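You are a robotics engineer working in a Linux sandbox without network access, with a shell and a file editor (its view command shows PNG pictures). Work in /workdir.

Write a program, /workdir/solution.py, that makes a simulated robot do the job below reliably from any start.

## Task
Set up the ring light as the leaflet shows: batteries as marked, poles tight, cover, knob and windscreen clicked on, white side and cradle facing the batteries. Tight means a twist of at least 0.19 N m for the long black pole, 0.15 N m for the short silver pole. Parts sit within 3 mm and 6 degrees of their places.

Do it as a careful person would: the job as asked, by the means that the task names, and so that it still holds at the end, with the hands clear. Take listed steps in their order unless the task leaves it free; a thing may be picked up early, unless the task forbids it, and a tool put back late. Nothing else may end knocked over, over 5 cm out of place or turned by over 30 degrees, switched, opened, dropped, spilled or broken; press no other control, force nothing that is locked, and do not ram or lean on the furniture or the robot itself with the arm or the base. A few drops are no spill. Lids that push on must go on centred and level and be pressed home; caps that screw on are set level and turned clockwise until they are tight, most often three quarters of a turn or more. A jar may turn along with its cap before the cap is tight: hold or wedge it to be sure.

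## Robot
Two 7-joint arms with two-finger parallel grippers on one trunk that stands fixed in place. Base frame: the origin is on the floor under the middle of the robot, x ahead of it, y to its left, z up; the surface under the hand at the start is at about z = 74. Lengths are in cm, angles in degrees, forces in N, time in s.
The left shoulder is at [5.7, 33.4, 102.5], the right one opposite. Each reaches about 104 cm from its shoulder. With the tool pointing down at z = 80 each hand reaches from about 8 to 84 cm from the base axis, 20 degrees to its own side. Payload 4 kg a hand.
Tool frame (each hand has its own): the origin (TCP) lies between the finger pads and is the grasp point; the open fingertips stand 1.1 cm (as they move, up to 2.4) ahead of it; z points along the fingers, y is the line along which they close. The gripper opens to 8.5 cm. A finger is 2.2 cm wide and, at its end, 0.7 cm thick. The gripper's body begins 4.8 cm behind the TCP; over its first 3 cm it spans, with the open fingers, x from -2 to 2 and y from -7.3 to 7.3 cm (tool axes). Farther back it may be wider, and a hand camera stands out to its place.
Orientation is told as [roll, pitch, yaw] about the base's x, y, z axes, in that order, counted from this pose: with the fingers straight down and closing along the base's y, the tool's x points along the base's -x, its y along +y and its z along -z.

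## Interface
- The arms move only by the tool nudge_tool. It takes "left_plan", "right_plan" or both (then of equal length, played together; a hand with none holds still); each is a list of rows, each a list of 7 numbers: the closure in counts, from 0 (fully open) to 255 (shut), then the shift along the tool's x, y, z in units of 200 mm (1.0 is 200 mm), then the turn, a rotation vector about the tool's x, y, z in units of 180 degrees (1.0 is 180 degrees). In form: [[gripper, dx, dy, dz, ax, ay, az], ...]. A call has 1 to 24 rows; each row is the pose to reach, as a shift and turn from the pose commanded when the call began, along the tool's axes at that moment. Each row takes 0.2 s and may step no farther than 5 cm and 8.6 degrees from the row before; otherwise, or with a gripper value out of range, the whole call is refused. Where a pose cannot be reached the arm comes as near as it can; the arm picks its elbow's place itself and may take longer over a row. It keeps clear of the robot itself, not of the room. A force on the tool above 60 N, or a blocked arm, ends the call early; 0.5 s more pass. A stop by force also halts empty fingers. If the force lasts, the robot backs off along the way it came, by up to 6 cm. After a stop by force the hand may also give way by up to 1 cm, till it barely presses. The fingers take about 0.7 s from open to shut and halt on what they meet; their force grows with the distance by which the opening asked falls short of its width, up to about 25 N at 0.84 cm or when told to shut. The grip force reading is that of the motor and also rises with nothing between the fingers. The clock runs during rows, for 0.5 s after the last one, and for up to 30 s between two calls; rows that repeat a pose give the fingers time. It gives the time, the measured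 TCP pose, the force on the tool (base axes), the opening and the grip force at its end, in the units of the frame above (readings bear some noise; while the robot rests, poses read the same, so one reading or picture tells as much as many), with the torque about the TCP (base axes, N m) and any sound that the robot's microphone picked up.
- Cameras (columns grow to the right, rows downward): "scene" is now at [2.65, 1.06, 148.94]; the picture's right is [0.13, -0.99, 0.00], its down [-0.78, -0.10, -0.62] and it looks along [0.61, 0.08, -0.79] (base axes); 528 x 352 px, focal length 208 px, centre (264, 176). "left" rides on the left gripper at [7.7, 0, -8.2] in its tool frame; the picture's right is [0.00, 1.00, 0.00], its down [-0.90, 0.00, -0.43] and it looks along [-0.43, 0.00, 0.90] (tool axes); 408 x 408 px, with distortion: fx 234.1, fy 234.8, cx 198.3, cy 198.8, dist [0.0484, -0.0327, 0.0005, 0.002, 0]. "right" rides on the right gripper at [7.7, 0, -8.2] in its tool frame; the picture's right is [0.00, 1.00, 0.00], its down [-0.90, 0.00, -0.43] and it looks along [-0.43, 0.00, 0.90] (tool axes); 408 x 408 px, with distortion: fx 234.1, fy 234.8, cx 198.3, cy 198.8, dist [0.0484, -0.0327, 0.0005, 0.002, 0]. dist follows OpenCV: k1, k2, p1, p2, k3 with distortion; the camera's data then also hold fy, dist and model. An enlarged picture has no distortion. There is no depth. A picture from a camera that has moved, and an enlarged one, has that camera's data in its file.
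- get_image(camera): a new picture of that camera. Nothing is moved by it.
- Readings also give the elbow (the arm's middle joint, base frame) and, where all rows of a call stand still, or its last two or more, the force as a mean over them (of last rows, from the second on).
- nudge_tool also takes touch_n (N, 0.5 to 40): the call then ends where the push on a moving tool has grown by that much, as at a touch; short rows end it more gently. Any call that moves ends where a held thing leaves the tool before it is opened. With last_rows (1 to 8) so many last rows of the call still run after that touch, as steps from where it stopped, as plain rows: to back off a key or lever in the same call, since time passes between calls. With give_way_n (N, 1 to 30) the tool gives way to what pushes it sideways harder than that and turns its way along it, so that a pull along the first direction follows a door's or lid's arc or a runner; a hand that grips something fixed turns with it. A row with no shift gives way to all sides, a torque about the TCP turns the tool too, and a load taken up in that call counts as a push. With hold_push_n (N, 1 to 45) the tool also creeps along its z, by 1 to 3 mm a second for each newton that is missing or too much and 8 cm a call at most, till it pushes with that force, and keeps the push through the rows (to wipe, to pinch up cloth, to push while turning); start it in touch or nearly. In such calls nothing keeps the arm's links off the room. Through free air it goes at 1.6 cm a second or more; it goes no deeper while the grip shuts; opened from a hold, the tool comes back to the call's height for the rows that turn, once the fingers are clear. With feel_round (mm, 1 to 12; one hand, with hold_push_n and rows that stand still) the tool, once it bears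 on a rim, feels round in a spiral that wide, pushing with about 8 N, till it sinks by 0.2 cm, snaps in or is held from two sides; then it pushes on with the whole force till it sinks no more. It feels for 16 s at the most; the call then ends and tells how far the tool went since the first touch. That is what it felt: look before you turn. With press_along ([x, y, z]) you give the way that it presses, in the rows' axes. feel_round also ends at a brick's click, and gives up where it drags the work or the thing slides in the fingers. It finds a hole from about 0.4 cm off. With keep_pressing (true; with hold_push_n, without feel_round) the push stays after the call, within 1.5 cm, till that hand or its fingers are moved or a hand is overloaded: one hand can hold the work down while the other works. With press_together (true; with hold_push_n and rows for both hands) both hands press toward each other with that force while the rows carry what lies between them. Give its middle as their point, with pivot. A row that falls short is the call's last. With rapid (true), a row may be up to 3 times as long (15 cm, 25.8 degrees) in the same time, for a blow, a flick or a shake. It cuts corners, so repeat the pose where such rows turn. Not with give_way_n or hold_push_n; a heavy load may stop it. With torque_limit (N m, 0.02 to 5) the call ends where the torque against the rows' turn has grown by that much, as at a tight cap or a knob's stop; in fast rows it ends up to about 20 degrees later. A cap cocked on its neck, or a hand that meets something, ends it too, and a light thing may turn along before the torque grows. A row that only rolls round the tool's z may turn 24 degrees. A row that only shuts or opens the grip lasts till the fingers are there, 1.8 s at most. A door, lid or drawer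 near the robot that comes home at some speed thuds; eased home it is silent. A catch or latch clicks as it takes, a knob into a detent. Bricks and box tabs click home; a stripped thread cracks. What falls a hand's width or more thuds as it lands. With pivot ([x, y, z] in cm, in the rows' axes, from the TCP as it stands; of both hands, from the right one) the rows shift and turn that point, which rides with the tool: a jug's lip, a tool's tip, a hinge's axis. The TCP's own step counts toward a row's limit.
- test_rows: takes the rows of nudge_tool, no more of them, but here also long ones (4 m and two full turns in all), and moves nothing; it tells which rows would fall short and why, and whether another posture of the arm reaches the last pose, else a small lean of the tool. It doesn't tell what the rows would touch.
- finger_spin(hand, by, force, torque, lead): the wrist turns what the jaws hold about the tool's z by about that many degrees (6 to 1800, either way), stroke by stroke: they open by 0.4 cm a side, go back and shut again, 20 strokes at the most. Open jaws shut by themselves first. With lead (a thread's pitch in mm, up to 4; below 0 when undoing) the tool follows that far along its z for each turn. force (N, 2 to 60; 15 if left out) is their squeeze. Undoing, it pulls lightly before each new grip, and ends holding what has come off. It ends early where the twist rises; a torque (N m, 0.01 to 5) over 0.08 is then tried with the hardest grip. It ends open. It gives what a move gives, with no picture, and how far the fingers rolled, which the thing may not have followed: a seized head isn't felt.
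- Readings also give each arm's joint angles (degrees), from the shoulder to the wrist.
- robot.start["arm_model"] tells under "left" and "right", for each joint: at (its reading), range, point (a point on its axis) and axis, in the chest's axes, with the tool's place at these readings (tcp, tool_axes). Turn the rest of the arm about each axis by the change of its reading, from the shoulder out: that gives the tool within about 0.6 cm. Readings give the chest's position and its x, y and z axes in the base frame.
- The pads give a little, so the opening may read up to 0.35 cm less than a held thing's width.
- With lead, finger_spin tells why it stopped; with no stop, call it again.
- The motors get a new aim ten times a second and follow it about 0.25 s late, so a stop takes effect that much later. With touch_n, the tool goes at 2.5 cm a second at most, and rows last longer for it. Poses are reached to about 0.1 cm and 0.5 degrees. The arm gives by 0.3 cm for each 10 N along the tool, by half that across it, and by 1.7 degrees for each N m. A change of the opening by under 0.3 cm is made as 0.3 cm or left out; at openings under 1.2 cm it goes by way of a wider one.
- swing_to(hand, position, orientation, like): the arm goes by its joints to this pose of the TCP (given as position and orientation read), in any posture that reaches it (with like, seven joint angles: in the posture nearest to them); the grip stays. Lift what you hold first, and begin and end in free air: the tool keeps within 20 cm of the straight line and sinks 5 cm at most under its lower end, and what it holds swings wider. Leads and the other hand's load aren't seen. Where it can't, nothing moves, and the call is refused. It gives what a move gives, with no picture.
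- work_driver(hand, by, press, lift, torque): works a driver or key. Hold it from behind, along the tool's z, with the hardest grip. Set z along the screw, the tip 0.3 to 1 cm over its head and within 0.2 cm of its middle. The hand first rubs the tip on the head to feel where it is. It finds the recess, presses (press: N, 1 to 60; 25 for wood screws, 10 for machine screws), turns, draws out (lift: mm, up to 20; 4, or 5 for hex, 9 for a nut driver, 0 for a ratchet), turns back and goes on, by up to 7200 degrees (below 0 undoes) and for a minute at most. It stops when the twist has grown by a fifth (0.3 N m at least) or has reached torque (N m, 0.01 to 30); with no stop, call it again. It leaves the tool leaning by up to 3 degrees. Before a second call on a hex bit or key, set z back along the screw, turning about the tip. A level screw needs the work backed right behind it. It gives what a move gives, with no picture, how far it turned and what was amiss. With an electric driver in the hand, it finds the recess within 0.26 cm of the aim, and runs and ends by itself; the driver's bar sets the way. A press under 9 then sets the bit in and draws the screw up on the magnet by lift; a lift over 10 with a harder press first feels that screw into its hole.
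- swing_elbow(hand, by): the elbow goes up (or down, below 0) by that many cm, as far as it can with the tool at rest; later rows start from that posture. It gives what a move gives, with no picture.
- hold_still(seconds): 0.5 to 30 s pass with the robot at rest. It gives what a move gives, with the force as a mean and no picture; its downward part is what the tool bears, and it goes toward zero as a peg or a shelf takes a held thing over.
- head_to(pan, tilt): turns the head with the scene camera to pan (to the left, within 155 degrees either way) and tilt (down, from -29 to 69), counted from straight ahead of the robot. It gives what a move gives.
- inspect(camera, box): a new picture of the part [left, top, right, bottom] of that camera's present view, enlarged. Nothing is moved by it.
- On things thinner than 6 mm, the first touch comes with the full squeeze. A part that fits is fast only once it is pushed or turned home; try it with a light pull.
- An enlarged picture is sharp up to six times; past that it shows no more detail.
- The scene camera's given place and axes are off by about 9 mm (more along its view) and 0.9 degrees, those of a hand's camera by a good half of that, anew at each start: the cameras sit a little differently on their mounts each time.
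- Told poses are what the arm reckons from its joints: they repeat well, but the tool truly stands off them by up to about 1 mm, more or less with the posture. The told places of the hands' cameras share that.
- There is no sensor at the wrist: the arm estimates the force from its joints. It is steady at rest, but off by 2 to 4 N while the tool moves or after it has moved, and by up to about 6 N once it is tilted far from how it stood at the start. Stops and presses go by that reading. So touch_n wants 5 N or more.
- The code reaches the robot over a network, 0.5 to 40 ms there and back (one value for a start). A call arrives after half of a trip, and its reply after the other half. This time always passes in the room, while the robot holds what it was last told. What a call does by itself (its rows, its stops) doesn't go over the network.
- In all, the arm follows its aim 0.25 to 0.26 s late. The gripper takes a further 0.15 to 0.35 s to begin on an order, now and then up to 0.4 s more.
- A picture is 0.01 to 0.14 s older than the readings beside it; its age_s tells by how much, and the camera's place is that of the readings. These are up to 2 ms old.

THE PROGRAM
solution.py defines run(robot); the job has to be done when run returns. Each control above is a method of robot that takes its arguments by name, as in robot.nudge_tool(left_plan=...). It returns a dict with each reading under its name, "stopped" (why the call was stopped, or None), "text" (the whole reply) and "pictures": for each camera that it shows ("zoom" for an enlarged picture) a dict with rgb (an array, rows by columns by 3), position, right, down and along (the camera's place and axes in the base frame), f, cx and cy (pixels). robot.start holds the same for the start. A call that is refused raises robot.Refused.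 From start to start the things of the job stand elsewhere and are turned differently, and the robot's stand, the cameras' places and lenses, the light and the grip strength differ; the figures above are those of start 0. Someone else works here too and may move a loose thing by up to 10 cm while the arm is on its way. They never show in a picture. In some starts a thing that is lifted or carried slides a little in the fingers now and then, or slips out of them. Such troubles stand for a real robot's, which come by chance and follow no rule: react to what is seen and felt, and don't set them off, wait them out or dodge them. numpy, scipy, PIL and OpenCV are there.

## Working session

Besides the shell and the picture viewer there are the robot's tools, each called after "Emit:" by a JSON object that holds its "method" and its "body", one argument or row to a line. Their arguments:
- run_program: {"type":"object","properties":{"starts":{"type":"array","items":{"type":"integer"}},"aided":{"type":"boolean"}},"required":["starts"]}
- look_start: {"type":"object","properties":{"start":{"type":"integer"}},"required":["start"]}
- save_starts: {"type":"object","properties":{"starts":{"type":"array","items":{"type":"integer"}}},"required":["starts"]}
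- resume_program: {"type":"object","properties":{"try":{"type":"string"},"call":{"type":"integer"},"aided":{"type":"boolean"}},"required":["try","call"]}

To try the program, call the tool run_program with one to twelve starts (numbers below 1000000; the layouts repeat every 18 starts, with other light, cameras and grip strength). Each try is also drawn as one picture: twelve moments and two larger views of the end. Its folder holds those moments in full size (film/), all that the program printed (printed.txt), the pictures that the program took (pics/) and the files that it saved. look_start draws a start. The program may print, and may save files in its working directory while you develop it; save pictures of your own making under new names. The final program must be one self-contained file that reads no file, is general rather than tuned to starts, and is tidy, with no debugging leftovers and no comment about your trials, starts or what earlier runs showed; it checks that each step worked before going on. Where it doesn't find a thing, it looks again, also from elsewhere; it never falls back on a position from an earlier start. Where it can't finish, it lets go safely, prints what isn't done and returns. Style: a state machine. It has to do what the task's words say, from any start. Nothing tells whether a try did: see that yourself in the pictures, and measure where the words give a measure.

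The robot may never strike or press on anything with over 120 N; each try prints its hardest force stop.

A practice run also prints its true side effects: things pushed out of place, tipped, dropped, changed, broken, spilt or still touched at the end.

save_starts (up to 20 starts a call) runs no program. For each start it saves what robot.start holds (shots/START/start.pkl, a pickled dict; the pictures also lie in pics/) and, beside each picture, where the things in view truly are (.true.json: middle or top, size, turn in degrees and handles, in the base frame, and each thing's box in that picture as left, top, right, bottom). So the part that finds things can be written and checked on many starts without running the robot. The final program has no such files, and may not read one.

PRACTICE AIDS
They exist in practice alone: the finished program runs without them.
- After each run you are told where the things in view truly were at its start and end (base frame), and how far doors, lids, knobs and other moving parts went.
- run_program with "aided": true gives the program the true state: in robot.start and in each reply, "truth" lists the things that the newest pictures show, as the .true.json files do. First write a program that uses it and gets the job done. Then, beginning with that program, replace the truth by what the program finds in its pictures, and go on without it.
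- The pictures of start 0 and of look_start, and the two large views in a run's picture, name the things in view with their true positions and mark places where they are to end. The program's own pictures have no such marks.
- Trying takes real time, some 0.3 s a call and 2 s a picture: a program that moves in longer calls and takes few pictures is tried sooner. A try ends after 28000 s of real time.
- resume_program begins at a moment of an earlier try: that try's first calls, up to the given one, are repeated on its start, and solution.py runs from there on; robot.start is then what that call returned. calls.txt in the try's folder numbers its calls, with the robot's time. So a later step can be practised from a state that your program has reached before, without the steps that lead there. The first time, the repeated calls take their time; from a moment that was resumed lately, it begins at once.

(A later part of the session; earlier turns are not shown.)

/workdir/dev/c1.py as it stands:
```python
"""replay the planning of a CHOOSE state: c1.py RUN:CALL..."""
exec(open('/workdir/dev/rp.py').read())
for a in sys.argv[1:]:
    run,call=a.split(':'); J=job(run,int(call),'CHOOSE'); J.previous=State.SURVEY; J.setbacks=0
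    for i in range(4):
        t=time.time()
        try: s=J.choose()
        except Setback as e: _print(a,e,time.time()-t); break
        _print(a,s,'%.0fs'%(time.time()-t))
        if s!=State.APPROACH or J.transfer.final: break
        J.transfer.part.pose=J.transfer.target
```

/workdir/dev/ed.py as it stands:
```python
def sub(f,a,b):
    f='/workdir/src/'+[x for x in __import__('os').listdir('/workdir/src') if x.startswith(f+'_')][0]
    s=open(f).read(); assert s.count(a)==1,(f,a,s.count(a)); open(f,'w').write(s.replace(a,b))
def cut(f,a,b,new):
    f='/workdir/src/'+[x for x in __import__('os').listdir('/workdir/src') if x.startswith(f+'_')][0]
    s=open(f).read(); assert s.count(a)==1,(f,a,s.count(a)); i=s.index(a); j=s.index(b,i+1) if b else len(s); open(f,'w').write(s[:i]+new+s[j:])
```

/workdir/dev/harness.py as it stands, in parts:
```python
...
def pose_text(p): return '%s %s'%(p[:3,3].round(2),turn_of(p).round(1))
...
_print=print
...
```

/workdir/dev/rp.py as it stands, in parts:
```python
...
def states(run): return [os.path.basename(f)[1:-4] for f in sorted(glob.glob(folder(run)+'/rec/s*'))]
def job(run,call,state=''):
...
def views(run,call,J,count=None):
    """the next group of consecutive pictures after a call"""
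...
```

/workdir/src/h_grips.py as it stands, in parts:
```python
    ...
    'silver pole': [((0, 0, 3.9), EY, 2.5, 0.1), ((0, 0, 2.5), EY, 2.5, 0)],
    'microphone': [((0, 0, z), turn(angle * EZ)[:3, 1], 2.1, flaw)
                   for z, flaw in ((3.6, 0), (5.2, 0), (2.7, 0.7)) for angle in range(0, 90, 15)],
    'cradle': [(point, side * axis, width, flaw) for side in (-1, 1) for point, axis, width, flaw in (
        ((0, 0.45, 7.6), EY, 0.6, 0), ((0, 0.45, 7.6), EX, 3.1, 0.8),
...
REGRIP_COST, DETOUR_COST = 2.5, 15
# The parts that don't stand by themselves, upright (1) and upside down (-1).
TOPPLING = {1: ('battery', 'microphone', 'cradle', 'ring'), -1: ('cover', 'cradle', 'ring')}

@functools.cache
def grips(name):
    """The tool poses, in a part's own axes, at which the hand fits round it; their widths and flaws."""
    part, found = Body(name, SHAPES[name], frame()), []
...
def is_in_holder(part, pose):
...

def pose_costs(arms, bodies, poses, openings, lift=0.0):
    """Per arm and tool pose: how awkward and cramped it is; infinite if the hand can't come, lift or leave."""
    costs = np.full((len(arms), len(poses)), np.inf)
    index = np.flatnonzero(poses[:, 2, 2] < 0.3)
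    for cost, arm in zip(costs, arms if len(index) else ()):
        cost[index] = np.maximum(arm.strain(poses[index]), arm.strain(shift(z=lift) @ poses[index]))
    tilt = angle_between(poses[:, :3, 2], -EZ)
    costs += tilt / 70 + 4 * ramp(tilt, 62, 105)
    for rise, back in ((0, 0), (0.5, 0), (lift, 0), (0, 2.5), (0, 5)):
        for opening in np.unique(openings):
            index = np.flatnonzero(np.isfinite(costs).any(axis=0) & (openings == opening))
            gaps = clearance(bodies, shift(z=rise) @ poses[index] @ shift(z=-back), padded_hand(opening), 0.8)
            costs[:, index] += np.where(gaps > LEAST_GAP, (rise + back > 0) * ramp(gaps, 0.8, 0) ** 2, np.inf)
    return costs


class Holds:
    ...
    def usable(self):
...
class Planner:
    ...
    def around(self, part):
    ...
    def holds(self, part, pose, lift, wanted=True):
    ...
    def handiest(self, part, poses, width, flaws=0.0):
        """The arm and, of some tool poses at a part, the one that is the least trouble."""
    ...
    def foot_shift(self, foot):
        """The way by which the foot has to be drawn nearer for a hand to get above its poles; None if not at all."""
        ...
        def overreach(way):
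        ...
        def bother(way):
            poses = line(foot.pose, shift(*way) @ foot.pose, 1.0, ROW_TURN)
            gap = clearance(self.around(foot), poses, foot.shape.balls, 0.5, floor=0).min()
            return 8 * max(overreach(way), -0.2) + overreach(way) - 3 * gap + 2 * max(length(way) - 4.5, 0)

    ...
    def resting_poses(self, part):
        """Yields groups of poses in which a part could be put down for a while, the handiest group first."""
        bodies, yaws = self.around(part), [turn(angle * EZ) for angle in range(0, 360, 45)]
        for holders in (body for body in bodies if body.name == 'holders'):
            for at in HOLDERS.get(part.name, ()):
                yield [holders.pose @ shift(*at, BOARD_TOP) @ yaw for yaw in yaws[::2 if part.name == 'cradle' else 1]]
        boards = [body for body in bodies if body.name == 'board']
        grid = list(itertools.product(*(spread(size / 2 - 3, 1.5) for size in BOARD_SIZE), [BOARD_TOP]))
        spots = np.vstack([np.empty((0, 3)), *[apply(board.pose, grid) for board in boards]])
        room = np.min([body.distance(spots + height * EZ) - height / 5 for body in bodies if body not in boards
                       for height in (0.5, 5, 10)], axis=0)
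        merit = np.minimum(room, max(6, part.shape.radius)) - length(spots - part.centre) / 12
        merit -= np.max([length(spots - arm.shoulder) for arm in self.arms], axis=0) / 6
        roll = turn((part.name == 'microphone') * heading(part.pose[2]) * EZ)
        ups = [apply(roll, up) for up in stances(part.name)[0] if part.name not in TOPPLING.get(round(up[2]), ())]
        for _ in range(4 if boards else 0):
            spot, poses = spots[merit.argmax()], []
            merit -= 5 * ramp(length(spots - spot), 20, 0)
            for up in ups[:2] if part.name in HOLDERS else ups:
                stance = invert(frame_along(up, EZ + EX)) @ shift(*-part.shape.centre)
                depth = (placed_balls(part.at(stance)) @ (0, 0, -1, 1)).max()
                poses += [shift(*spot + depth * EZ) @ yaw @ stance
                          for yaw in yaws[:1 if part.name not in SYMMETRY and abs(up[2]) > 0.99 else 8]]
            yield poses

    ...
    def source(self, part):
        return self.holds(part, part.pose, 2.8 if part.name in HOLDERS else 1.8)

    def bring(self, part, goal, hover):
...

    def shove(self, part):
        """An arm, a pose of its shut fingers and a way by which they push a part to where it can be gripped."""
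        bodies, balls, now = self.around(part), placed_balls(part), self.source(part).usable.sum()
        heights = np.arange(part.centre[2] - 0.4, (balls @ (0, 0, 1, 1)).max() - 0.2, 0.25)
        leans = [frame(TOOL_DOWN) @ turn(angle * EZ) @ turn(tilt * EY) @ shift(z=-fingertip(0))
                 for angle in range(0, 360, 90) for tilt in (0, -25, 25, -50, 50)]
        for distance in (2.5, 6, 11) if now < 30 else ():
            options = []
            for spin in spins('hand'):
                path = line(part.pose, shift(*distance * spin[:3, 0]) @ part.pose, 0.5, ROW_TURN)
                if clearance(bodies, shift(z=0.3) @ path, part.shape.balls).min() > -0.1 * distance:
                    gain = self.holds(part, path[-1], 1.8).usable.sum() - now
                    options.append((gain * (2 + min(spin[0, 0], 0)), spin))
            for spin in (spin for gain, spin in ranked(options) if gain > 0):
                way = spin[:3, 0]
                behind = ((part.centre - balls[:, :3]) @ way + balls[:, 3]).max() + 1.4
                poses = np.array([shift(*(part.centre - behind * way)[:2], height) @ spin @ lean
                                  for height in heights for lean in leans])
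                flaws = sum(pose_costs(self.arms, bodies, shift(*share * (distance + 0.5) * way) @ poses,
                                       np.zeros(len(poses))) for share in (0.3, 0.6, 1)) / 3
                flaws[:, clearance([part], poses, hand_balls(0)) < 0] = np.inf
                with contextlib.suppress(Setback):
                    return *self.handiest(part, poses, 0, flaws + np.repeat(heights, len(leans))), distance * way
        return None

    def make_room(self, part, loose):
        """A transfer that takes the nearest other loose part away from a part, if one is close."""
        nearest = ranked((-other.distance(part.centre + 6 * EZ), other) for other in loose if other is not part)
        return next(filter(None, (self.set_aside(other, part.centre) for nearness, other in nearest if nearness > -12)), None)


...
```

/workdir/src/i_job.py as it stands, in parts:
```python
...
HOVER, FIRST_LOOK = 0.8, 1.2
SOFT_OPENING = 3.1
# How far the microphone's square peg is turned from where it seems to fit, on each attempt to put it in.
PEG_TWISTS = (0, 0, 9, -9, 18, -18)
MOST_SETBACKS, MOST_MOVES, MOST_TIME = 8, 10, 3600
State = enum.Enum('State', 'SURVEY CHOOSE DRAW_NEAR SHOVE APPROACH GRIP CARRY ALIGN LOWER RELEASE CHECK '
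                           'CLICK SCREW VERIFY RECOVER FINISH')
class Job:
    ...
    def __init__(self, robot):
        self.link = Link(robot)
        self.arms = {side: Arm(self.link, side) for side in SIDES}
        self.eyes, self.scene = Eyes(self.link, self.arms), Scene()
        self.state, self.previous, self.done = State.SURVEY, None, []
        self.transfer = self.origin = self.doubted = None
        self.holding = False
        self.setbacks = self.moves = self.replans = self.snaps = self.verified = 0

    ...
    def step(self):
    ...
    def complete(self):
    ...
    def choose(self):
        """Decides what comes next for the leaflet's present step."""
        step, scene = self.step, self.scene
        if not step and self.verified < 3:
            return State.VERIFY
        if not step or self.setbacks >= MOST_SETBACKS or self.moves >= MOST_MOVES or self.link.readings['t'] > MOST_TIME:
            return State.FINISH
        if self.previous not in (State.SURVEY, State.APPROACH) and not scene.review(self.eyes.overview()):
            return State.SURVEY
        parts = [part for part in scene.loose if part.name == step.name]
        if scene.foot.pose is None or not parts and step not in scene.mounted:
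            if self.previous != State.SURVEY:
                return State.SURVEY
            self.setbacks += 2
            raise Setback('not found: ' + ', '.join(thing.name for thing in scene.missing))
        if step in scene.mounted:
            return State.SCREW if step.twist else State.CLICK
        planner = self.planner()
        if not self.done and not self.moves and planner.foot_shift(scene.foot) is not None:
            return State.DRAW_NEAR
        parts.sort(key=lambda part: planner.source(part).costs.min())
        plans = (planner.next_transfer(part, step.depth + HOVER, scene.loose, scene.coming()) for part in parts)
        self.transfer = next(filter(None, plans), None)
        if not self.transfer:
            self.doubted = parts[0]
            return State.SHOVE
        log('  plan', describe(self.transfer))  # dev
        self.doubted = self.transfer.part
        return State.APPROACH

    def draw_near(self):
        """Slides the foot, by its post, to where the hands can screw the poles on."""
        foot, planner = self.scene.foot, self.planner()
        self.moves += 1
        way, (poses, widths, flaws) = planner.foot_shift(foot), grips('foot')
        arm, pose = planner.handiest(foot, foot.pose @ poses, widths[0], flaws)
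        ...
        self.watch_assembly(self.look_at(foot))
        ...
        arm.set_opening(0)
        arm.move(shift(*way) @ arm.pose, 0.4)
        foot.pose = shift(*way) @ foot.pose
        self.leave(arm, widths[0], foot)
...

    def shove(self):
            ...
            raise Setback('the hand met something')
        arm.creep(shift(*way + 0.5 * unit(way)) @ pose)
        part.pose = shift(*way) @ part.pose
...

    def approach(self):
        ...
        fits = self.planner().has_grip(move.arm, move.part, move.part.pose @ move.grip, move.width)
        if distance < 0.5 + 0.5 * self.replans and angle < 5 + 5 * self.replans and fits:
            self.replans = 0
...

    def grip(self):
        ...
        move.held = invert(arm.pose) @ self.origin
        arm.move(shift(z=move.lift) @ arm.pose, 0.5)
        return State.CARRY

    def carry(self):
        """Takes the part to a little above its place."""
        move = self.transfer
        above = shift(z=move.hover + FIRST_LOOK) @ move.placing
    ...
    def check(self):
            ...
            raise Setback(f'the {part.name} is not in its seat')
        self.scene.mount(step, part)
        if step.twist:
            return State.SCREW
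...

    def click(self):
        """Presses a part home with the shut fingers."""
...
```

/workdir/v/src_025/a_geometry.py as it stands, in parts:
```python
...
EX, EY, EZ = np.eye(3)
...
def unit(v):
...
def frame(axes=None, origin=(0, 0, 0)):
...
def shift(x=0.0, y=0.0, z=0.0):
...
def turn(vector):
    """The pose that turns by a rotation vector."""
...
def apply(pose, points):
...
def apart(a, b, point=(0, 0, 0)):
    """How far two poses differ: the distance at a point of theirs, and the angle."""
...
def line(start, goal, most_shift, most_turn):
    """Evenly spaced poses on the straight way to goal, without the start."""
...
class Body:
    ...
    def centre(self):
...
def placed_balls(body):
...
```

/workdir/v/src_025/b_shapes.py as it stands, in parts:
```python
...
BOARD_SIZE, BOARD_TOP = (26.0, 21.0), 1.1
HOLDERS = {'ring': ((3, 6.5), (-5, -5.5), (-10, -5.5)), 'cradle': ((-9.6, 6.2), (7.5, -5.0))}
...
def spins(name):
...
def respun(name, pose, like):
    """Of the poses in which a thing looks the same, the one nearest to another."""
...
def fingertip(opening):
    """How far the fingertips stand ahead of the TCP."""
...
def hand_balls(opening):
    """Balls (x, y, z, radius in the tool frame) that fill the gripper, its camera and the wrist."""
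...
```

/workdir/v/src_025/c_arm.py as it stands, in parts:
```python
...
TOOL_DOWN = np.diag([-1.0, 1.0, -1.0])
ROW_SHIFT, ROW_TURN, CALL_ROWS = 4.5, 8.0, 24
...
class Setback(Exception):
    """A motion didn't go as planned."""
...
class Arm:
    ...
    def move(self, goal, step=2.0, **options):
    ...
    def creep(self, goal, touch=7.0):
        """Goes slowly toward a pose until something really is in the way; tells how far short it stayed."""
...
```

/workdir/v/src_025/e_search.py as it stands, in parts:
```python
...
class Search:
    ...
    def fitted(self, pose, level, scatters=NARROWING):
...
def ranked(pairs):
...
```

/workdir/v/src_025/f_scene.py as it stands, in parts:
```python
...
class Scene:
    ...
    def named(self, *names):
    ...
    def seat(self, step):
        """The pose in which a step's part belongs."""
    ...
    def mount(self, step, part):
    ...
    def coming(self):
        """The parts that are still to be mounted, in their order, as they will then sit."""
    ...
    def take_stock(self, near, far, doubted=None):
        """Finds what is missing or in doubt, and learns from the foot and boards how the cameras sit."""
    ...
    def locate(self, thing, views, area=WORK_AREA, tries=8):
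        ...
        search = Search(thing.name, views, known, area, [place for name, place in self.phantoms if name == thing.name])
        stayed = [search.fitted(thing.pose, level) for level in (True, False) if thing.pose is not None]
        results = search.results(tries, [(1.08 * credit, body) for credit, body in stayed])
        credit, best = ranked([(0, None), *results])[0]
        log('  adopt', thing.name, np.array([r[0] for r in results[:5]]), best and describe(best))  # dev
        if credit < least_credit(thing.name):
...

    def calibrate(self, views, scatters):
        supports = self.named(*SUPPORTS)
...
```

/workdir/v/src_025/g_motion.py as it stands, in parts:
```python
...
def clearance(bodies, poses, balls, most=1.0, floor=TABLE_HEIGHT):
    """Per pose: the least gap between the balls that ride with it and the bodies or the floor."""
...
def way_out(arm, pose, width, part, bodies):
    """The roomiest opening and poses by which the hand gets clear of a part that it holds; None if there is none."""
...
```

```bash
cd /workdir && grep -h -A3 '^GRIP windscreen' runs/02[3-6]*/log.txt | grep ' w 3\.[0-3]' | sed -E 's/.* w //' | cut -c1-12 | tr '\n' ' '; echo; sed -n 541,556p runs/026_start24/log.txt | grep '#' | cut -c1-120
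cat > /tmp/e.py <<'E'
exec(open('/workdir/dev/ed.py').read())
cut('h',"# The parts that don't stand by","\n\n@functools.cache","""# The directions, in a part's own axes, that may point up when it is put down on a board.
RESTS = {'battery': (EX,), 'cover': (EZ, EY, -EY, EX, -EX), 'knob': (EZ, EX, -EZ), 'crossbar': (EZ, EY, -EY, -EZ),
         'black pole': (EZ, EX), 'silver pole': (EZ, EX), 'microphone': (EX,), 'cradle': (EY, -EY),
         'windscreen': (EZ, EX), 'ring': (EY, -EY)}
""")
cut('h',"        ups = [apply(roll, up)","        for _ in range(4 if","")
sub('h',"for up in ups[:2] if part.name in HOLDERS else ups:","for up in apply(roll, RESTS[part.name]):")
cut('h',"    'microphone': [((0, 0, z)","    'cradle': [(point","""    'microphone': [((0, 0, z), turn(angle * EZ)[:3, 1], width, flaw) for z, width, flaw, step in (
        (3.6, 2.1, 0, 15), (5.2, 2.1, 0, 15), (2.7, 2.1, 0.7, 15), (7.1, 1.88, 1.5, 30), (1.0, 1.17, 2, 90))
        for angle in range(0, 90, step)],
""")
sub('h',"8 * max(overreach(way), -0.2)","8 * max(overreach(way), -0.5)")
sub('h',"""        return self.holds(part, part.pose, 2.8 if part.name in HOLDERS else 1.8)
""",'''        """The ways to hold a part where it lies, and to lift it till it is free."""
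        lifts = np.arange(2.8 if is_in_holder(part, part.pose) else 1.8, 5, 0.5)
        gaps = clearance(self.around(part), np.array([shift(z=lift) @ part.pose for lift in lifts]), part.shape.balls)
        return self.holds(part, part.pose, lifts[np.argmax(gaps > 0.3)])
''')
cut('h',"    def shove(","    def make_room(",'''    def shove(self, part):
        """An arm, a pose of its shut fingers and a way by which they push a part to where it can be gripped."""
        bodies, now = self.around(part), self.source(part).usable.sum()
        for distance in (2.5, 6, 1, 11) if now < 30 else ():
            options = []
            for spin in spins('hand'):
                path = line(part.pose, shift(*distance * spin[:3, 0]) @ part.pose, 0.5, ROW_TURN)
                if clearance(bodies, shift(z=0.3) @ path, part.shape.balls).min() > -0.1 * distance:
                    gain = self.holds(part, path[-1], 1.8).usable.sum() - now
                    options.append((gain * (2 + min(spin[0, 0], 0)), spin))
            for spin in (spin for gain, spin in ranked(options) if gain > 0):
                way, (poses, flaws) = distance * spin[:3, 0], pushing_poses(part, spin)
                for share in (0.3, 0.6, 1):
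                    later = shift(*share * (way + unit(way))) @ poses
                    flaws = flaws + pose_costs(self.arms, bodies, later, np.zeros(len(poses))) / 3
                with contextlib.suppress(Setback):
                    return *self.handiest(part, poses, 0, flaws), way
        return None

''')
sub('h',"def pose_costs(",'''def pushing_poses(part, spin):
    """Poses of the shut fingers just short of a part, from which they push it along a spin's x; their flaws."""
    heights = np.arange(part.centre[2] - 0.4, (placed_balls(part) @ (0, 0, 1, 1)).max() - 0.2, 0.2)
    leans = [frame(TOOL_DOWN) @ turn(angle * EZ) @ turn(tilt * EY) @ shift(z=-fingertip(0))
             for angle in range(0, 360, 90) for tilt in (0, -20, 20, -45, 45)]
    poses = np.array([shift(*part.centre[:2], height) @ spin @ lean for height in heights for lean in leans])
    index = np.arange(len(poses))
    while len(index):
        poses[index, :3, 3] -= 0.2 * spin[:3, 0]
        index = index[clearance([part], poses[index], hand_balls(0), floor=0) < -0.1]
    return shift(*-spin[:3, 0]) @ poses, np.repeat(heights - heights[0], len(leans))


def pose_costs(''')
sub('i',"arm.creep(shift(*way + 0.5 * unit(way)) @ pose)","arm.creep(shift(*way + unit(way)) @ pose)")
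sub('i',"if not self.done and not self.moves and planner.foot_shift(scene.foot) is not None:","if self.draws < 2 and scene.named('crossbar') <= scene.loose and planner.foot_shift(scene.foot) is not None:")
sub('i',"if self.draws < 2 and scene.named('crossbar') <= scene.loose and planner.foot_shift(scene.foot) is not None:","""post_is_free = any(part.name == 'crossbar' for part in scene.loose)
        if post_is_free and self.draws < 3 and planner.foot_shift(scene.foot) is not None:""")
sub('i',"""        self.moves += 1
        way, (poses""","""        self.draws += 1
        way, (poses""")
sub('i',"self.replans = self.snaps = self.verified = 0","self.replans = self.snaps = self.draws = self.verified = 0")
sub('i',"        arm.move(shift(*way) @ arm.pose, 0.4)\n","        arm.move(shift(*way + 0.3 * unit(way)) @ arm.pose, 0.4)\n")
sub('i',"""        if distance < 0.5 + 0.5 * self.replans and angle < 5 + 5 * self.replans and fits:""","""        fits = fits and way_out(move.arm, move.part.pose @ move.grip, move.width, move.part, self.scene.around(move.part))
        if distance < 0.5 + 0.5 * self.replans and angle < 5 + 5 * self.replans and fits:""")
sub('i',"""        arm.move(shift(z=move.lift) @ arm.pose, 0.5)
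""","""        arm.move(shift(z=move.lift) @ arm.pose, 0.5)
        if arm.bearing < -SNAGGED:
            arm.creep(pose)
            self.holding = False
            raise Setback(f'the {move.part.name} is caught')
""")
sub('i',"SOFT_OPENING = 3.1\n","SOFT_OPENING = 3.1\nSNAGGED = 9.5  # a pull, in N, that no part's weight explains\n")
# a part that has fallen into its seat
sub('f',"""        stayed = [search.fitted(thing.pose, level) for level in (True, False) if thing.pose is not None]
        results = search.results(tries, [(1.08 * credit, body) for credit, body in stayed])
""","""        stayed = [search.fitted(thing.pose, level) for level in (True, False) if thing.pose is not None]
        results = search.results(tries, [(1.08 * credit, body) for credit, body in stayed]
                                 + [search.fitted(pose, False) for pose in self.perches(thing)])
""")
sub('f','''    def calibrate(''','''    def perches(self, part):
        """The poses above the table in which a part would be if it had come down on its seat or a holder."""
        seats = [body.pose for body in self.coming()[:1] if body.name == part.name] if self.foot in self.found else []
        seats += [holders.pose @ shift(*at, BOARD_TOP) @ spin for holders in self.named('holders')
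                  for at in HOLDERS.get(part.name, ()) for spin in spins('microphone')]
        return [shift(z=rise) @ seat for seat in seats for rise in (0, 1.6)[:1 if len(seats) > 1 else 2]]

    def calibrate(''')
cut('f','    def perches(','    def calibrate(','''    def perches(self, part):
        """The poses in which the next part would be if it had come down in or on its seat."""
        seats = [body.pose for body in self.coming()[:1] if body.name == part.name] if self.foot in self.found else []
        return [shift(z=rise) @ seat for seat in seats for rise in (0, 0.8, 1.6)]

''')
sub('i',"""        planner = self.planner()
        post_is_free""","""        seat = scene.seat(step)
        for part in parts:
            if not self.replans and np.all(np.less(apart(seat, respun(part.name, part.pose, seat)), (step.proud + 0.2, 4))):
                self.snaps = self.link.snaps
                return self.seated(part)
        planner = self.planner()
        post_is_free""")
cut('i',"        self.scene.mount(step, part)\n","    def click(",'''        return self.seated(part)

    def seated(self, part):
        """Takes a part for mounted, and tells what is still to be done with it."""
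        self.scene.mount(self.step, part)
        if self.step.twist:
            return State.SCREW
        return State.CLICK if self.step.click and self.link.snaps == self.snaps else self.complete()

''')
E
python /tmp/e.py; python dev/c1.py 026_start33:9999; cat > /tmp/a.py <<'E'
exec(open('/workdir/dev/rp.py').read())
J=job('026_start33',9999); m=J.scene.named('microphone')[0]; t=time.time(); r=J.planner().shove(m); _print(r and (pose_text(r[1]),r[2]),time.time()-t)
run='026_start35'; c=int([s for s in states(run) if 'SURVEY' in s][2][:4]); J=job(run,c,'SURVEY'); vs=views(run,c,J,12); J.scene.take_stock(vs[:-2],vs[-2:],J.doubted); J.previous=State.SURVEY; _print(J.choose(),len(J.done))
E
python /tmp/a.py
```

```text
3.2 2.0    3.15 1.9   s 3.15 1.2    3.17 0.5    3.17 0.9    3.16 2.0    3.08 1.6    3.08 1.9    3.12 1.7    3.12 1.7    3.16 1.9    3.16 0.8    3.16 1.7   s 3.16 2.1    3.07 2.2    3.17 1.8    3.17 1.0    
      #565 nudge r9 t=975  [71.33 -9.49 85.  ] F [0.1 1.8 1.7] w 3.12 1.4   
      #566 nudge r1 t=976  [71.34 -9.42 85.07] F [0.  1.4 1.5] w 4.32 0.1   
      #567 nudge r1 t=977  [71.34 -9.42 85.07] F [0.  1.3 1.5] w 3.12 0.1   
      #568 nudge r3 t=978  [71.34 -9.42 85.07] F [0.1 1.4 1.6] w 3.12 0.1   
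      #570 nudge r12 t=981  [65.81 -9.67 80.43] F [ 0.2 -0.8  1.3] w 3.12 0.1   
      #574 nudge r14 t=986 {'touch_n': 7.0} [65.85 -9.7  77.55] F [-0.5  0.1  2.7] w 3.12 0.6   stopped in row 14 (right
      #575 nudge r4 t=987 {'touch_n': 7.0} [65.84 -9.71 77.56] F [-1.1  0.4  2.4] w 3.12 0.1   stopped in row 3 (right h
  plan ring left final=False cost 18.4 w 2.8 tilt 48>30 grip [-0.5  -1.86 17.2 ] pick [68.71 21.98 77.6 ] put [68.12 43.33 78.08]
026_start33:9999 State.APPROACH 101s
  plan battery left final=False cost 8.8 w 1.4 tilt 0>0 grip [ 1.92 -0.01  3.3 ] pick [49.58 46.86 76.62] put [62.11 38.93 77.76]
026_start33:9999 State.APPROACH 50s
  plan battery left final=True cost 2.9 w 1.4 tilt 15>15 grip [ 1.99 -0.    2.49] pick [62.93 38.93 77.82] put [58.52  9.51 78.31]
026_start33:9999 State.APPROACH 10s
None 32.366864919662476
    review crossbar 0.1 1128
  LOST crossbar
  line up 5.35 5.35 [ 0.27  0.96  1.05 -0.14 -0.12  0.61]
  adopt crossbar [0.36 0.33 0.29 0.26 0.26] [70.49  8.4  79.46] yaw 0.7 tilt 92.2 | err [ 0.29 -0.1  -0.34] yaw -89 tilt 0
  polarity []
  plan battery left final=True cost 1.4 w 1.4 tilt 1>1 grip [1.92 0.02 2.5 ] pick [66.13 34.36 77.68] put [64.67 10.82 78.2 ]
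State.APPROACH 0
```

```bash
cd /workdir && cat dev/build.sh && dev/build.sh final && python dev/lint.py x; wc -l src/*.py solution.py
```

```text
#!/bin/bash
# build.sh [final] | [STOP_AT QUIT_AT RESUME]
cd /workdir
if [ "$1" = final ]; then cat src/*.py | grep -v '# dev$' > solution.py
else (cat src/*.py dev/harness.py; echo "STOP_AT=${1:-0}; QUIT_AT=${2:-99}; RESUME='$3'; DROPS={$DROPS}; STEPS=tuple(s for s in STEPS if s.name not in '$SKIP')") > solution.py; fi
python dev/lint.py; wc -l solution.py
2430 solution.py
unused wrap
unused MORPH_ELLIPSE
unused ZYZ
unused INTER_NEAREST
unused TCP
unused BORDER_REPLICATE
long 1427 123
long 1932 122
long 1978 126
long 2130 121
long 2144 124
long 2209 122
long 2265 121
long 2405 124
   338 src/a_geometry.py
   160 src/b_shapes.py
   209 src/c_arm.py
   291 src/d_view.py
   271 src/e_search.py
   219 src/f_scene.py
   144 src/g_motion.py
   360 src/h_grips.py
   458 src/i_job.py
  2430 solution.py
  4880 total
```

```bash
cd /workdir && cat src/i_job.py
```

```text
# ----------------------------------------------------------------------------- the job

# For the left hand's camera: where it is, what it looks at, and to which side of the hand it stands.
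LOOKOUTS = (((62, 44, 109), (62, 22, 74), EY), ((78, 28, 110), (63, 26, 74), EX),
            ((69, 12, 110), (54, 8, 74), EX), ((56, 6, 109), (62, 26, 74), -EY))
PARKED = ((38, 48, 114), (64, -4, 84), (-0.4, 1, 0))
ASIDE = ((22, 70, 116), (48, 36, 78), (-0.6, 1, 0))
# How far the lookouts are shifted on each round of a search.
ROUNDS = ((0, 0, 0), (-14, 12, 2), (3, -7, 3))
HOVER, FIRST_LOOK = 0.8, 1.2
SOFT_OPENING = 3.1
SNAGGED = 9.5  # a pull, in N, that no part's weight explains
# How far the microphone's square peg is turned from where it seems to fit, on each attempt to put it in.
PEG_TWISTS = (0, 0, 9, -9, 18, -18)
MOST_SETBACKS, MOST_MOVES, MOST_TIME = 8, 10, 3600

State = enum.Enum('State', 'SURVEY CHOOSE DRAW_NEAR SHOVE APPROACH GRIP CARRY ALIGN LOWER RELEASE CHECK '
                           'CLICK SCREW VERIFY RECOVER FINISH')


class Job:
    """The state machine: each state is a method that returns the next state, or raises a Setback."""

    def __init__(self, robot):
        self.link = Link(robot)
        self.arms = {side: Arm(self.link, side) for side in SIDES}
        self.eyes, self.scene = Eyes(self.link, self.arms), Scene()
        self.state, self.previous, self.done = State.SURVEY, None, []
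        self.transfer = self.origin = self.doubted = None
        self.holding = False
        self.setbacks = self.moves = self.replans = self.snaps = self.draws = self.verified = 0

    @property
    def step(self):
        return next((step for step in STEPS if step not in self.done), None)

    def run(self):
        while self.state:
            checkpoint(self)  # dev
            try:
                self.previous, self.state = self.state, getattr(self, self.state.name.lower())()
            except Setback as setback:
                print(f'{self.state.name.lower()}, {self.step.name if self.step else "at the end"}: {setback}')
                self.setbacks += 1
                self.state = State.RECOVER if self.setbacks < MOST_SETBACKS + 3 else None
        undone = [step.name for step in STEPS if step not in self.done]
        print('Not done: ' + ', '.join(undone) if undone else 'The ring light is set up.')

    # Getting about

    def lookout(self, arm, place, offset=(0, 0, 0)):
        """The tool pose for a camera place that is told for the left hand."""
        mirror = np.array([1, arm.sign, 1])
        eye, target = ((np.add(point, offset) * mirror + self.eyes.gaze[1] * EY) for point in place[:2])
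        along = unit(target - eye)
        camera = frame_along(along, np.cross(along, mirror * place[2]), eye)
        return arm.drawn_in((camera @ invert(CAMERA_MOUNT))[None])[0]

    def other(self, arm):
        return next(other for other in self.arms.values() if other is not arm)

    def travel(self, arm, goal):
        """Takes a hand, with what it holds, along a free route to a pose."""
        if np.all(np.less(apart(arm.pose, goal), (0.2, 1))):
            return
        part = self.transfer.part if self.holding and arm is self.transfer.arm else None
        load = part and part.at(self.transfer.held)
        free = routes(arm, arm.pose, goal, self.scene.around(part), arm.opening, load, self.other(arm))
        route = next(filter(arm.can_follow, itertools.islice(free, 8)), None)
        if route is None:
            raise Setback('there is no free route')
        arm.follow(route)
        if apart(arm.pose, route[-1])[0] > 0.6:
            raise Setback('the arm fell short')

    def park(self, arm, *poses):
        """Sends a hand to where it watches the work, or aside if the other one needs the room at some poses."""
        other, parked = self.other(arm), self.lookout(arm, PARKED)
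        crowded = arm_gaps(other, np.array([other.pose, *poses]), arm, parked).min() < 7
        self.travel(arm, self.lookout(arm, ASIDE) if crowded else parked)

    def park_both(self):
        for arm in sorted(self.arms.values(), key=lambda arm: arm.sign * arm.pose[1, 3]):
            self.park(arm)

    def reset(self, arm):
        """Lifts a hand straight up and swings it to its parking place, into the usual posture."""
        raised = shift(z=max(108 - arm.pose[2, 3], 0)) @ arm.pose
        arm.follow(arm.drawn_in(line(arm.pose, raised, 2.0, ROW_TURN)))
        arm.swing(self.lookout(arm, PARKED))

    def come_before(self, arm, pose, width, part):
        """Brings the open hand to where its way to a grip begins."""
        entry = way_out(arm, pose, width, part, self.scene.around(part))
        if not entry:
            raise Setback(f'the hand has no room at the {part.name}')
        self.park(self.other(arm), pose, shift(z=12) @ pose)
        arm.set_opening(entry[0])
        self.travel(arm, entry[1][-1])
        arm.tare()

    def leave(self, arm, width, part):
        """Opens the hand and takes it clear of a part."""
        straight_back = (width + 0.9, [arm.pose @ shift(z=-4)])
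        opening, way = way_out(arm, arm.pose, width, part, self.scene.around(part)) or straight_back
        arm.set_opening(opening)
        arm.follow(arm.drawn_in(line(arm.pose, way[-1], 0.7, ROW_TURN)))

    def planner(self):
        return Planner(list(self.arms.values()), self.scene.around(), 0.7 * min(self.setbacks, 4))

    def look_at(self, part):
        return self.eyes.zoomed(part.centre, part.shape.radius + 3.5)

    def complete(self):
        self.done.append(self.step)
        self.setbacks = self.moves = 0
        return State.CHOOSE

    # The states

    def survey(self):
        """Looks over the table from many sides, and from yet others while something is missing."""
        views = []
        for arm in () if self.scene.found else self.arms.values():
            views.append(self.eyes.wide(arm.side))
            self.reset(arm)
        self.park_both()
        for offset in ROUNDS:
            for arm in self.arms.values():
                poses = np.array([self.lookout(arm, place, offset) for place in LOOKOUTS])
                roomy = clearance(self.scene.around(), poses, padded_hand(WIDE_OPEN), 3.0) > 2
                for pose in (*poses[roomy & np.isfinite(arm.strain(poses))], self.lookout(arm, PARKED)):
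                    self.travel(arm, pose)
                    views.append(self.eyes.wide(arm.side))
            self.scene.take_stock(views, self.eyes.overview(), self.doubted)
            if not self.scene.missing:
                break
        return State.CHOOSE

    def choose(self):
        """Decides what comes next for the leaflet's present step."""
        step, scene = self.step, self.scene
        if not step and self.verified < 3:
            return State.VERIFY
        if not step or self.setbacks >= MOST_SETBACKS or self.moves >= MOST_MOVES or self.link.readings['t'] > MOST_TIME:
            return State.FINISH
        if self.previous not in (State.SURVEY, State.APPROACH) and not scene.review(self.eyes.overview()):
            return State.SURVEY
        parts = [part for part in scene.loose if part.name == step.name]
        if scene.foot.pose is None or not parts and step not in scene.mounted:
            if self.previous != State.SURVEY:
                return State.SURVEY
            self.setbacks += 2
            raise Setback('not found: ' + ', '.join(thing.name for thing in scene.missing))
        if step in scene.mounted:
            return State.SCREW if step.twist else State.CLICK
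        seat = scene.seat(step)
        for part in parts:
            if not self.replans and np.all(np.less(apart(seat, respun(part.name, part.pose, seat)), (step.proud + 0.2, 4))):
                self.snaps = self.link.snaps
                return self.seated(part)
        planner = self.planner()
        post_is_free = any(part.name == 'crossbar' for part in scene.loose)
        if post_is_free and self.draws < 3 and planner.foot_shift(scene.foot) is not None:
            return State.DRAW_NEAR
        parts.sort(key=lambda part: planner.source(part).costs.min())
        plans = (planner.next_transfer(part, step.depth + HOVER, scene.loose, scene.coming()) for part in parts)
        self.transfer = next(filter(None, plans), None)
        if not self.transfer:
            self.doubted = parts[0]
            return State.SHOVE
        log('  plan', describe(self.transfer))  # dev
        self.doubted = self.transfer.part
        return State.APPROACH

    def draw_near(self):
        """Slides the foot, by its post, to where the hands can screw the poles on."""
        foot, planner = self.scene.foot, self.planner()
        self.draws += 1
        way, (poses, widths, flaws) = planner.foot_shift(foot), grips('foot')
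        arm, pose = planner.handiest(foot, foot.pose @ poses, widths[0], flaws)
        self.come_before(arm, pose, widths[0], foot)
        self.watch_assembly(self.look_at(foot))
        if arm.creep(pose) > 0.4:
            raise Setback('the hand met something')
        arm.set_opening(0)
        arm.move(shift(*way + 0.3 * unit(way)) @ arm.pose, 0.4)
        foot.pose = shift(*way) @ foot.pose
        self.leave(arm, widths[0], foot)
        self.scene.forget(foot)
        return State.SURVEY

    def shove(self):
        """Pushes a part that can't be gripped out into the open, or else clears the room around it."""
        part, planner = self.doubted, self.planner()
        push = planner.shove(part)
        if not push:
            self.transfer = planner.make_room(part, self.scene.loose)
            if not self.transfer:
                self.scene.mistrust(part.name, part.centre)
                raise Setback(f'neither hand gets at the {part.name}')
            return State.APPROACH
        (arm, pose, way), place = push, part.centre
        log('  shove', arm.side, pose_text(pose), way)  # dev
        self.moves += 1
        self.come_before(arm, pose, 0, part)
        if not self.scene.relocate(part, self.look_at(part)) or length(part.centre - place) > 1:
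            raise Setback(f'the {part.name} is not where it was')
        if arm.creep(pose) > 0.4:
            raise Setback('the hand met something')
        arm.creep(shift(*way + unit(way)) @ pose)
        part.pose = shift(*way) @ part.pose
        self.leave(arm, 0, part)
        return State.CHOOSE if self.scene.relocate(part, self.look_at(part)) else State.SURVEY

    def approach(self):
        """Comes close to the part and looks whether it still lies as the plan assumed."""
        move = self.transfer
        planned, place = move.part.pose @ move.grip, move.part.centre
        self.come_before(move.arm, planned, move.width, move.part)
        if not self.scene.relocate(move.part, self.look_at(move.part)):
            self.scene.mistrust(move.part.name, place)
            raise Setback(f'the {move.part.name} is not where it was')
        distance, angle = apart(planned, move.part.pose @ move.grip)
        log('  moved %.2f %.1f' % (distance, angle))  # dev
        fits = self.planner().has_grip(move.arm, move.part, move.part.pose @ move.grip, move.width)
        fits = fits and way_out(move.arm, move.part.pose @ move.grip, move.width, move.part, self.scene.around(move.part))
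        if distance < 0.5 + 0.5 * self.replans and angle < 5 + 5 * self.replans and fits:
            self.replans = 0
            return State.GRIP
        self.replans += 1
        if self.replans > 4:
            raise Setback(f'the {move.part.name} is not seen clearly')
        return State.CHOOSE

    def grip(self):
        """Closes the hand on the part and lifts it a little."""
        move, arm = self.transfer, self.transfer.arm
        pose = move.part.pose @ move.grip
        self.come_before(arm, pose, move.width, move.part)
        if arm.creep(pose) > 0.45:
            raise Setback('the hand met something')
        arm.set_opening(SOFT_OPENING if move.part.name == 'windscreen' else 0)
        if not move.is_held:
            raise Setback(f'the fingers missed the {move.part.name}')
        self.holding, self.origin, self.moves = True, pose @ move.held, self.moves + 1
        move.held = invert(arm.pose) @ self.origin
        arm.move(shift(z=move.lift) @ arm.pose, 0.5)
        if arm.bearing < -SNAGGED:
            arm.creep(pose)
            self.holding = False
            raise Setback(f'the {move.part.name} is caught')
        return State.CARRY

    def carry(self):
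        """Takes the part to a little above its place."""
        move = self.transfer
        above = shift(z=move.hover + FIRST_LOOK) @ move.placing
        self.park(self.other(move.arm), above, shift(z=10) @ above)
        self.travel(move.arm, above)
        self.park(self.other(move.arm))
        return State.ALIGN

    def watch_assembly(self, views):
        if not self.scene.measure_assembly(views):
            self.scene.forget(self.scene.foot)
            raise Setback('the foot is not where it was')

    def anchors(self):
        """The things relative to which the carried part is to be placed."""
        if self.transfer.final:
            return [self.scene.foot, *self.scene.mounted.values()]
        return self.scene.named('board', 'holders')

    def align(self):
        """Sees how the part lies in the hand and where its place is, till it hangs straight above it."""
        move, arm, part = self.transfer, self.transfer.arm, self.transfer.part
        for look in range(4):
            part.pose = arm.pose @ move.held
            views = self.eyes.zoomed(part.centre - move.hover / 2 * EZ, part.shape.radius + 4)
            if move.final:
                self.watch_assembly(views)
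                move.target = self.scene.seat(self.step) @ turn((part.name == 'microphone') * PEG_TWISTS[move.jams] * EZ)
            backing = self.scene.measure_held(part, arm.pose, views, self.anchors())
            log('    held', round(backing, 2), describe(part), 'in hand', pose_text(invert(arm.pose) @ part.pose @ invert(move.held)), 'views', *[v.offset for v in views])  # dev
            if backing < STILL_THERE:
                raise Setback(f'the {part.name} is not seen in the hand')
            move.held = invert(arm.pose) @ respun(part.name, part.pose, move.target)
            if not self.planner().has_grip(arm, part, move.placing, move.width, -0.35):
                return self.respin()
            above = shift(z=move.hover) @ move.placing
            distance, angle = apart(arm.pose, above)
            log('  align %.2f %.1f' % (distance, angle), above[:3, 3] - arm.pose[:3, 3])  # dev
            arm.move(above, 0.5)
            if distance < 0.12 and angle < 1.5 or not move.is_snug:
                break
        arm.tare()
        return State.LOWER

    def respin(self):
        """Chooses another way round to put down a part that lies in the hand otherwise than planned."""
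        move, planner = self.transfer, self.planner()
        poses = [pose for pose in move.target @ spins(move.part.name) @ invert(move.held)
                 if planner.has_grip(move.arm, move.part, pose, move.width, -0.2)]
        strain, best = ranked([(-np.inf, None)] + [
            (-move.arm.strain(np.array([pose, shift(z=move.hover) @ pose])).max(), pose) for pose in poses])[0]
        self.moves += 1
        if np.isinf(strain) or self.moves > MOST_MOVES:
            raise Setback(f'the {move.part.name} has slid too far in the fingers')
        move.held = invert(best) @ move.target
        return State.CARRY

    def lower(self):
        """Lowers the part into its place, feeling for the way in if it stops on a rim."""
        move, arm, step = self.transfer, self.transfer.arm, self.step
        self.snaps = self.link.snaps
        arm.creep(shift(z=-0.3) @ move.placing)
        log('  height %.2f' % move.height(arm.pose))  # dev
        if not move.is_snug or not move.is_held:
            return State.RELEASE
        height, proud = move.height(arm.pose), move.final * step.proud
        if height > proud + 0.12:
            height = move.height(arm.press(7))
            log('  height %.2f' % height)  # dev
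        if height > proud + 0.35:
            height = move.height(arm.press(10, feel_round=4))
            log('  FELT height %.2f' % height)  # dev
        if height > proud + 0.35:
            arm.move(shift(z=move.hover + FIRST_LOOK - height) @ arm.pose, 0.5)
            move.jams += 1
            if move.jams >= (len(PEG_TWISTS) if move.part.name == 'microphone' else 3):
                raise Setback(f'the {move.part.name} does not go in')
            return State.ALIGN
        if move.final and step.click and self.link.snaps == self.snaps:
            arm.press(step.click)
            log('  height %.2f' % move.height(arm.pose), self.link.snaps - self.snaps)  # dev
        return State.RELEASE

    def release(self):
        """Lets go of the part; one that is in the crossbar first steers that square to the foot."""
        move, arm = self.transfer, self.transfer.arm
        if move.final and self.step.parent == 'crossbar':
            before = self.scene.seat(self.step)
            self.scene.square_up('crossbar')
            move.target = self.scene.seat(self.step)
            if apart(before, move.target)[0] > 0.12:
                arm.move(move.target @ invert(before) @ arm.pose, 0.2)
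        move.part.pose, self.holding = move.target, False
        self.leave(arm, move.width, move.part)
        return State.CHECK if move.final else State.CHOOSE

    def is_seated(self, step, part, rise=0.0, slack=1.0, unseen=False):
        """Looks, also from afar, whether a part sits in its seat or that much above it."""
        anchors = [body for body in (self.scene.foot, *self.scene.mounted.values()) if body is not part]
        for _ in range(2):
            views = self.look_at(part)
            self.watch_assembly(views)
            part.pose = seat = shift(z=rise) @ self.scene.seat(step)
            backing, samples = self.scene.measure(part, stiffness((0.3, 0.3, 0.3, 3, 3, 5)), views, anchors)
            distance, angle = apart(seat, respun(part.name, part.pose, seat))
            log('  seated? %.2f n%d %.2f %.1f' % (backing, samples, distance, angle), pose_text(invert(seat) @ part.pose), describe(part))  # dev
            if backing > STILL_THERE and distance < 0.28 * slack and angle < 4.5 * slack:
                return True
            self.park_both()
        return unseen and samples < 20

    def check(self):
        """Looks whether the part has stayed in its seat."""
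        step, part, clicked = self.step, self.transfer.part, self.link.snaps > self.snaps
        if not self.is_seated(step, part, 0 if clicked else step.proud, 2 if step.proud else 1):
            raise Setback(f'the {part.name} is not in its seat')
        return self.seated(part)

    def seated(self, part):
        """Takes a part for mounted, and tells what is still to be done with it."""
        self.scene.mount(self.step, part)
        if self.step.twist:
            return State.SCREW
        return State.CLICK if self.step.click and self.link.snaps == self.snaps else self.complete()

    def click(self):
        """Presses a part home with the shut fingers."""
        part = self.scene.mounted[self.step]
        top = np.append(part.centre[:2], (placed_balls(part) @ (0, 0, 1, 1)).max())
        poses = np.array([frame(TOOL_DOWN, top) @ spin @ turn(tilt * EY) @ shift(z=-fingertip(0))
                          for spin in spins('hand') for tilt in (0, -15, 15, -30, 30)])
        arm, pose = self.planner().handiest(part, poses, 0)
        self.come_before(arm, pose, 0, part)
        arm.creep(shift(z=-0.2) @ pose)
        arm.press(self.step.click * (1.1 + 0.1 * self.setbacks))
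        self.leave(arm, 0, part)
        clicked = self.link.snaps > self.snaps
        if not self.is_seated(self.step, part, slack=1 + clicked):
            self.give_up_seat(self.step)
        if not clicked and self.setbacks < 2:
            raise Setback('no click was heard')
        return self.complete()

    def screw(self):
        """Takes a pole from above and turns it until it is tight."""
        part = self.scene.mounted[self.step]
        point, _, width, _ = PINCHES[part.name][0]
        arm, pose = self.planner().handiest(part, screwing_poses(part), width)
        self.come_before(arm, pose, width, part)
        self.watch_assembly(self.look_at(part))
        if arm.creep(frame(pose[:3, :3], apply(part.pose, point))) > 0.45:
            raise Setback('the hand met something')
        arm.set_opening(0)
        twist = float(np.clip(0.0105 * arm.reading('grasp_force'), self.step.twist + 0.05, 0.34))
        tight = abs(arm.opening - width) < 0.5 and arm.screw(twist)
        self.leave(arm, width, part)
        arm.unwind()
        if tight and self.is_seated(self.step, part):
            return self.complete()
        if not self.is_seated(self.step, part, self.step.proud / 2, 2):
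            self.give_up_seat(self.step)
        raise Setback(f'the {part.name} is not screwed home')

    def give_up_seat(self, step):
        """Takes a part that was mounted for a loose one again."""
        self.doubted = self.scene.mounted.pop(step)
        self.done = [other for other in self.done if other is not step]
        raise Setback(f'the {step.name} is not in its seat')

    def verify(self):
        """With the hands clear, looks whether the parts that could be lifted off are all still in their seats."""
        self.park_both()
        self.verified += 1
        for step, part in list(self.scene.mounted.items()):
            if step.parent != 'foot' and not step.twist and not self.is_seated(step, part, 0, 1.2 + bool(step.click), True):
                self.give_up_seat(step)
        return State.FINISH

    def recover(self):
        """Puts back what the hand holds, gets the hands clear and looks anew."""
        move, self.replans = self.transfer, 0
        if self.holding and move.is_held and move.target is not self.origin:
            move.target, move.hover, move.final, move.jams = self.origin, move.lift, False, 0
            return State.CARRY
        for arm in self.arms.values():
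            if apart(arm.pose, self.lookout(arm, PARKED))[0] > 1:
                if self.holding and arm is move.arm and arm.opening > 0.3:
                    arm.creep(shift(z=TABLE_HEIGHT + 2.5 - arm.pose[2, 3]) @ arm.pose)
                self.holding = False
                arm.set_opening(arm.opening + 0.9)
                arm.follow(arm.drawn_in(line(arm.pose, arm.pose @ shift(z=-4), 0.7, ROW_TURN)))
                self.reset(arm)
        return State.SURVEY if self.setbacks < MOST_SETBACKS else State.FINISH

    def finish(self):
        self.park_both()


def run(robot):
    Job(robot).run()
```

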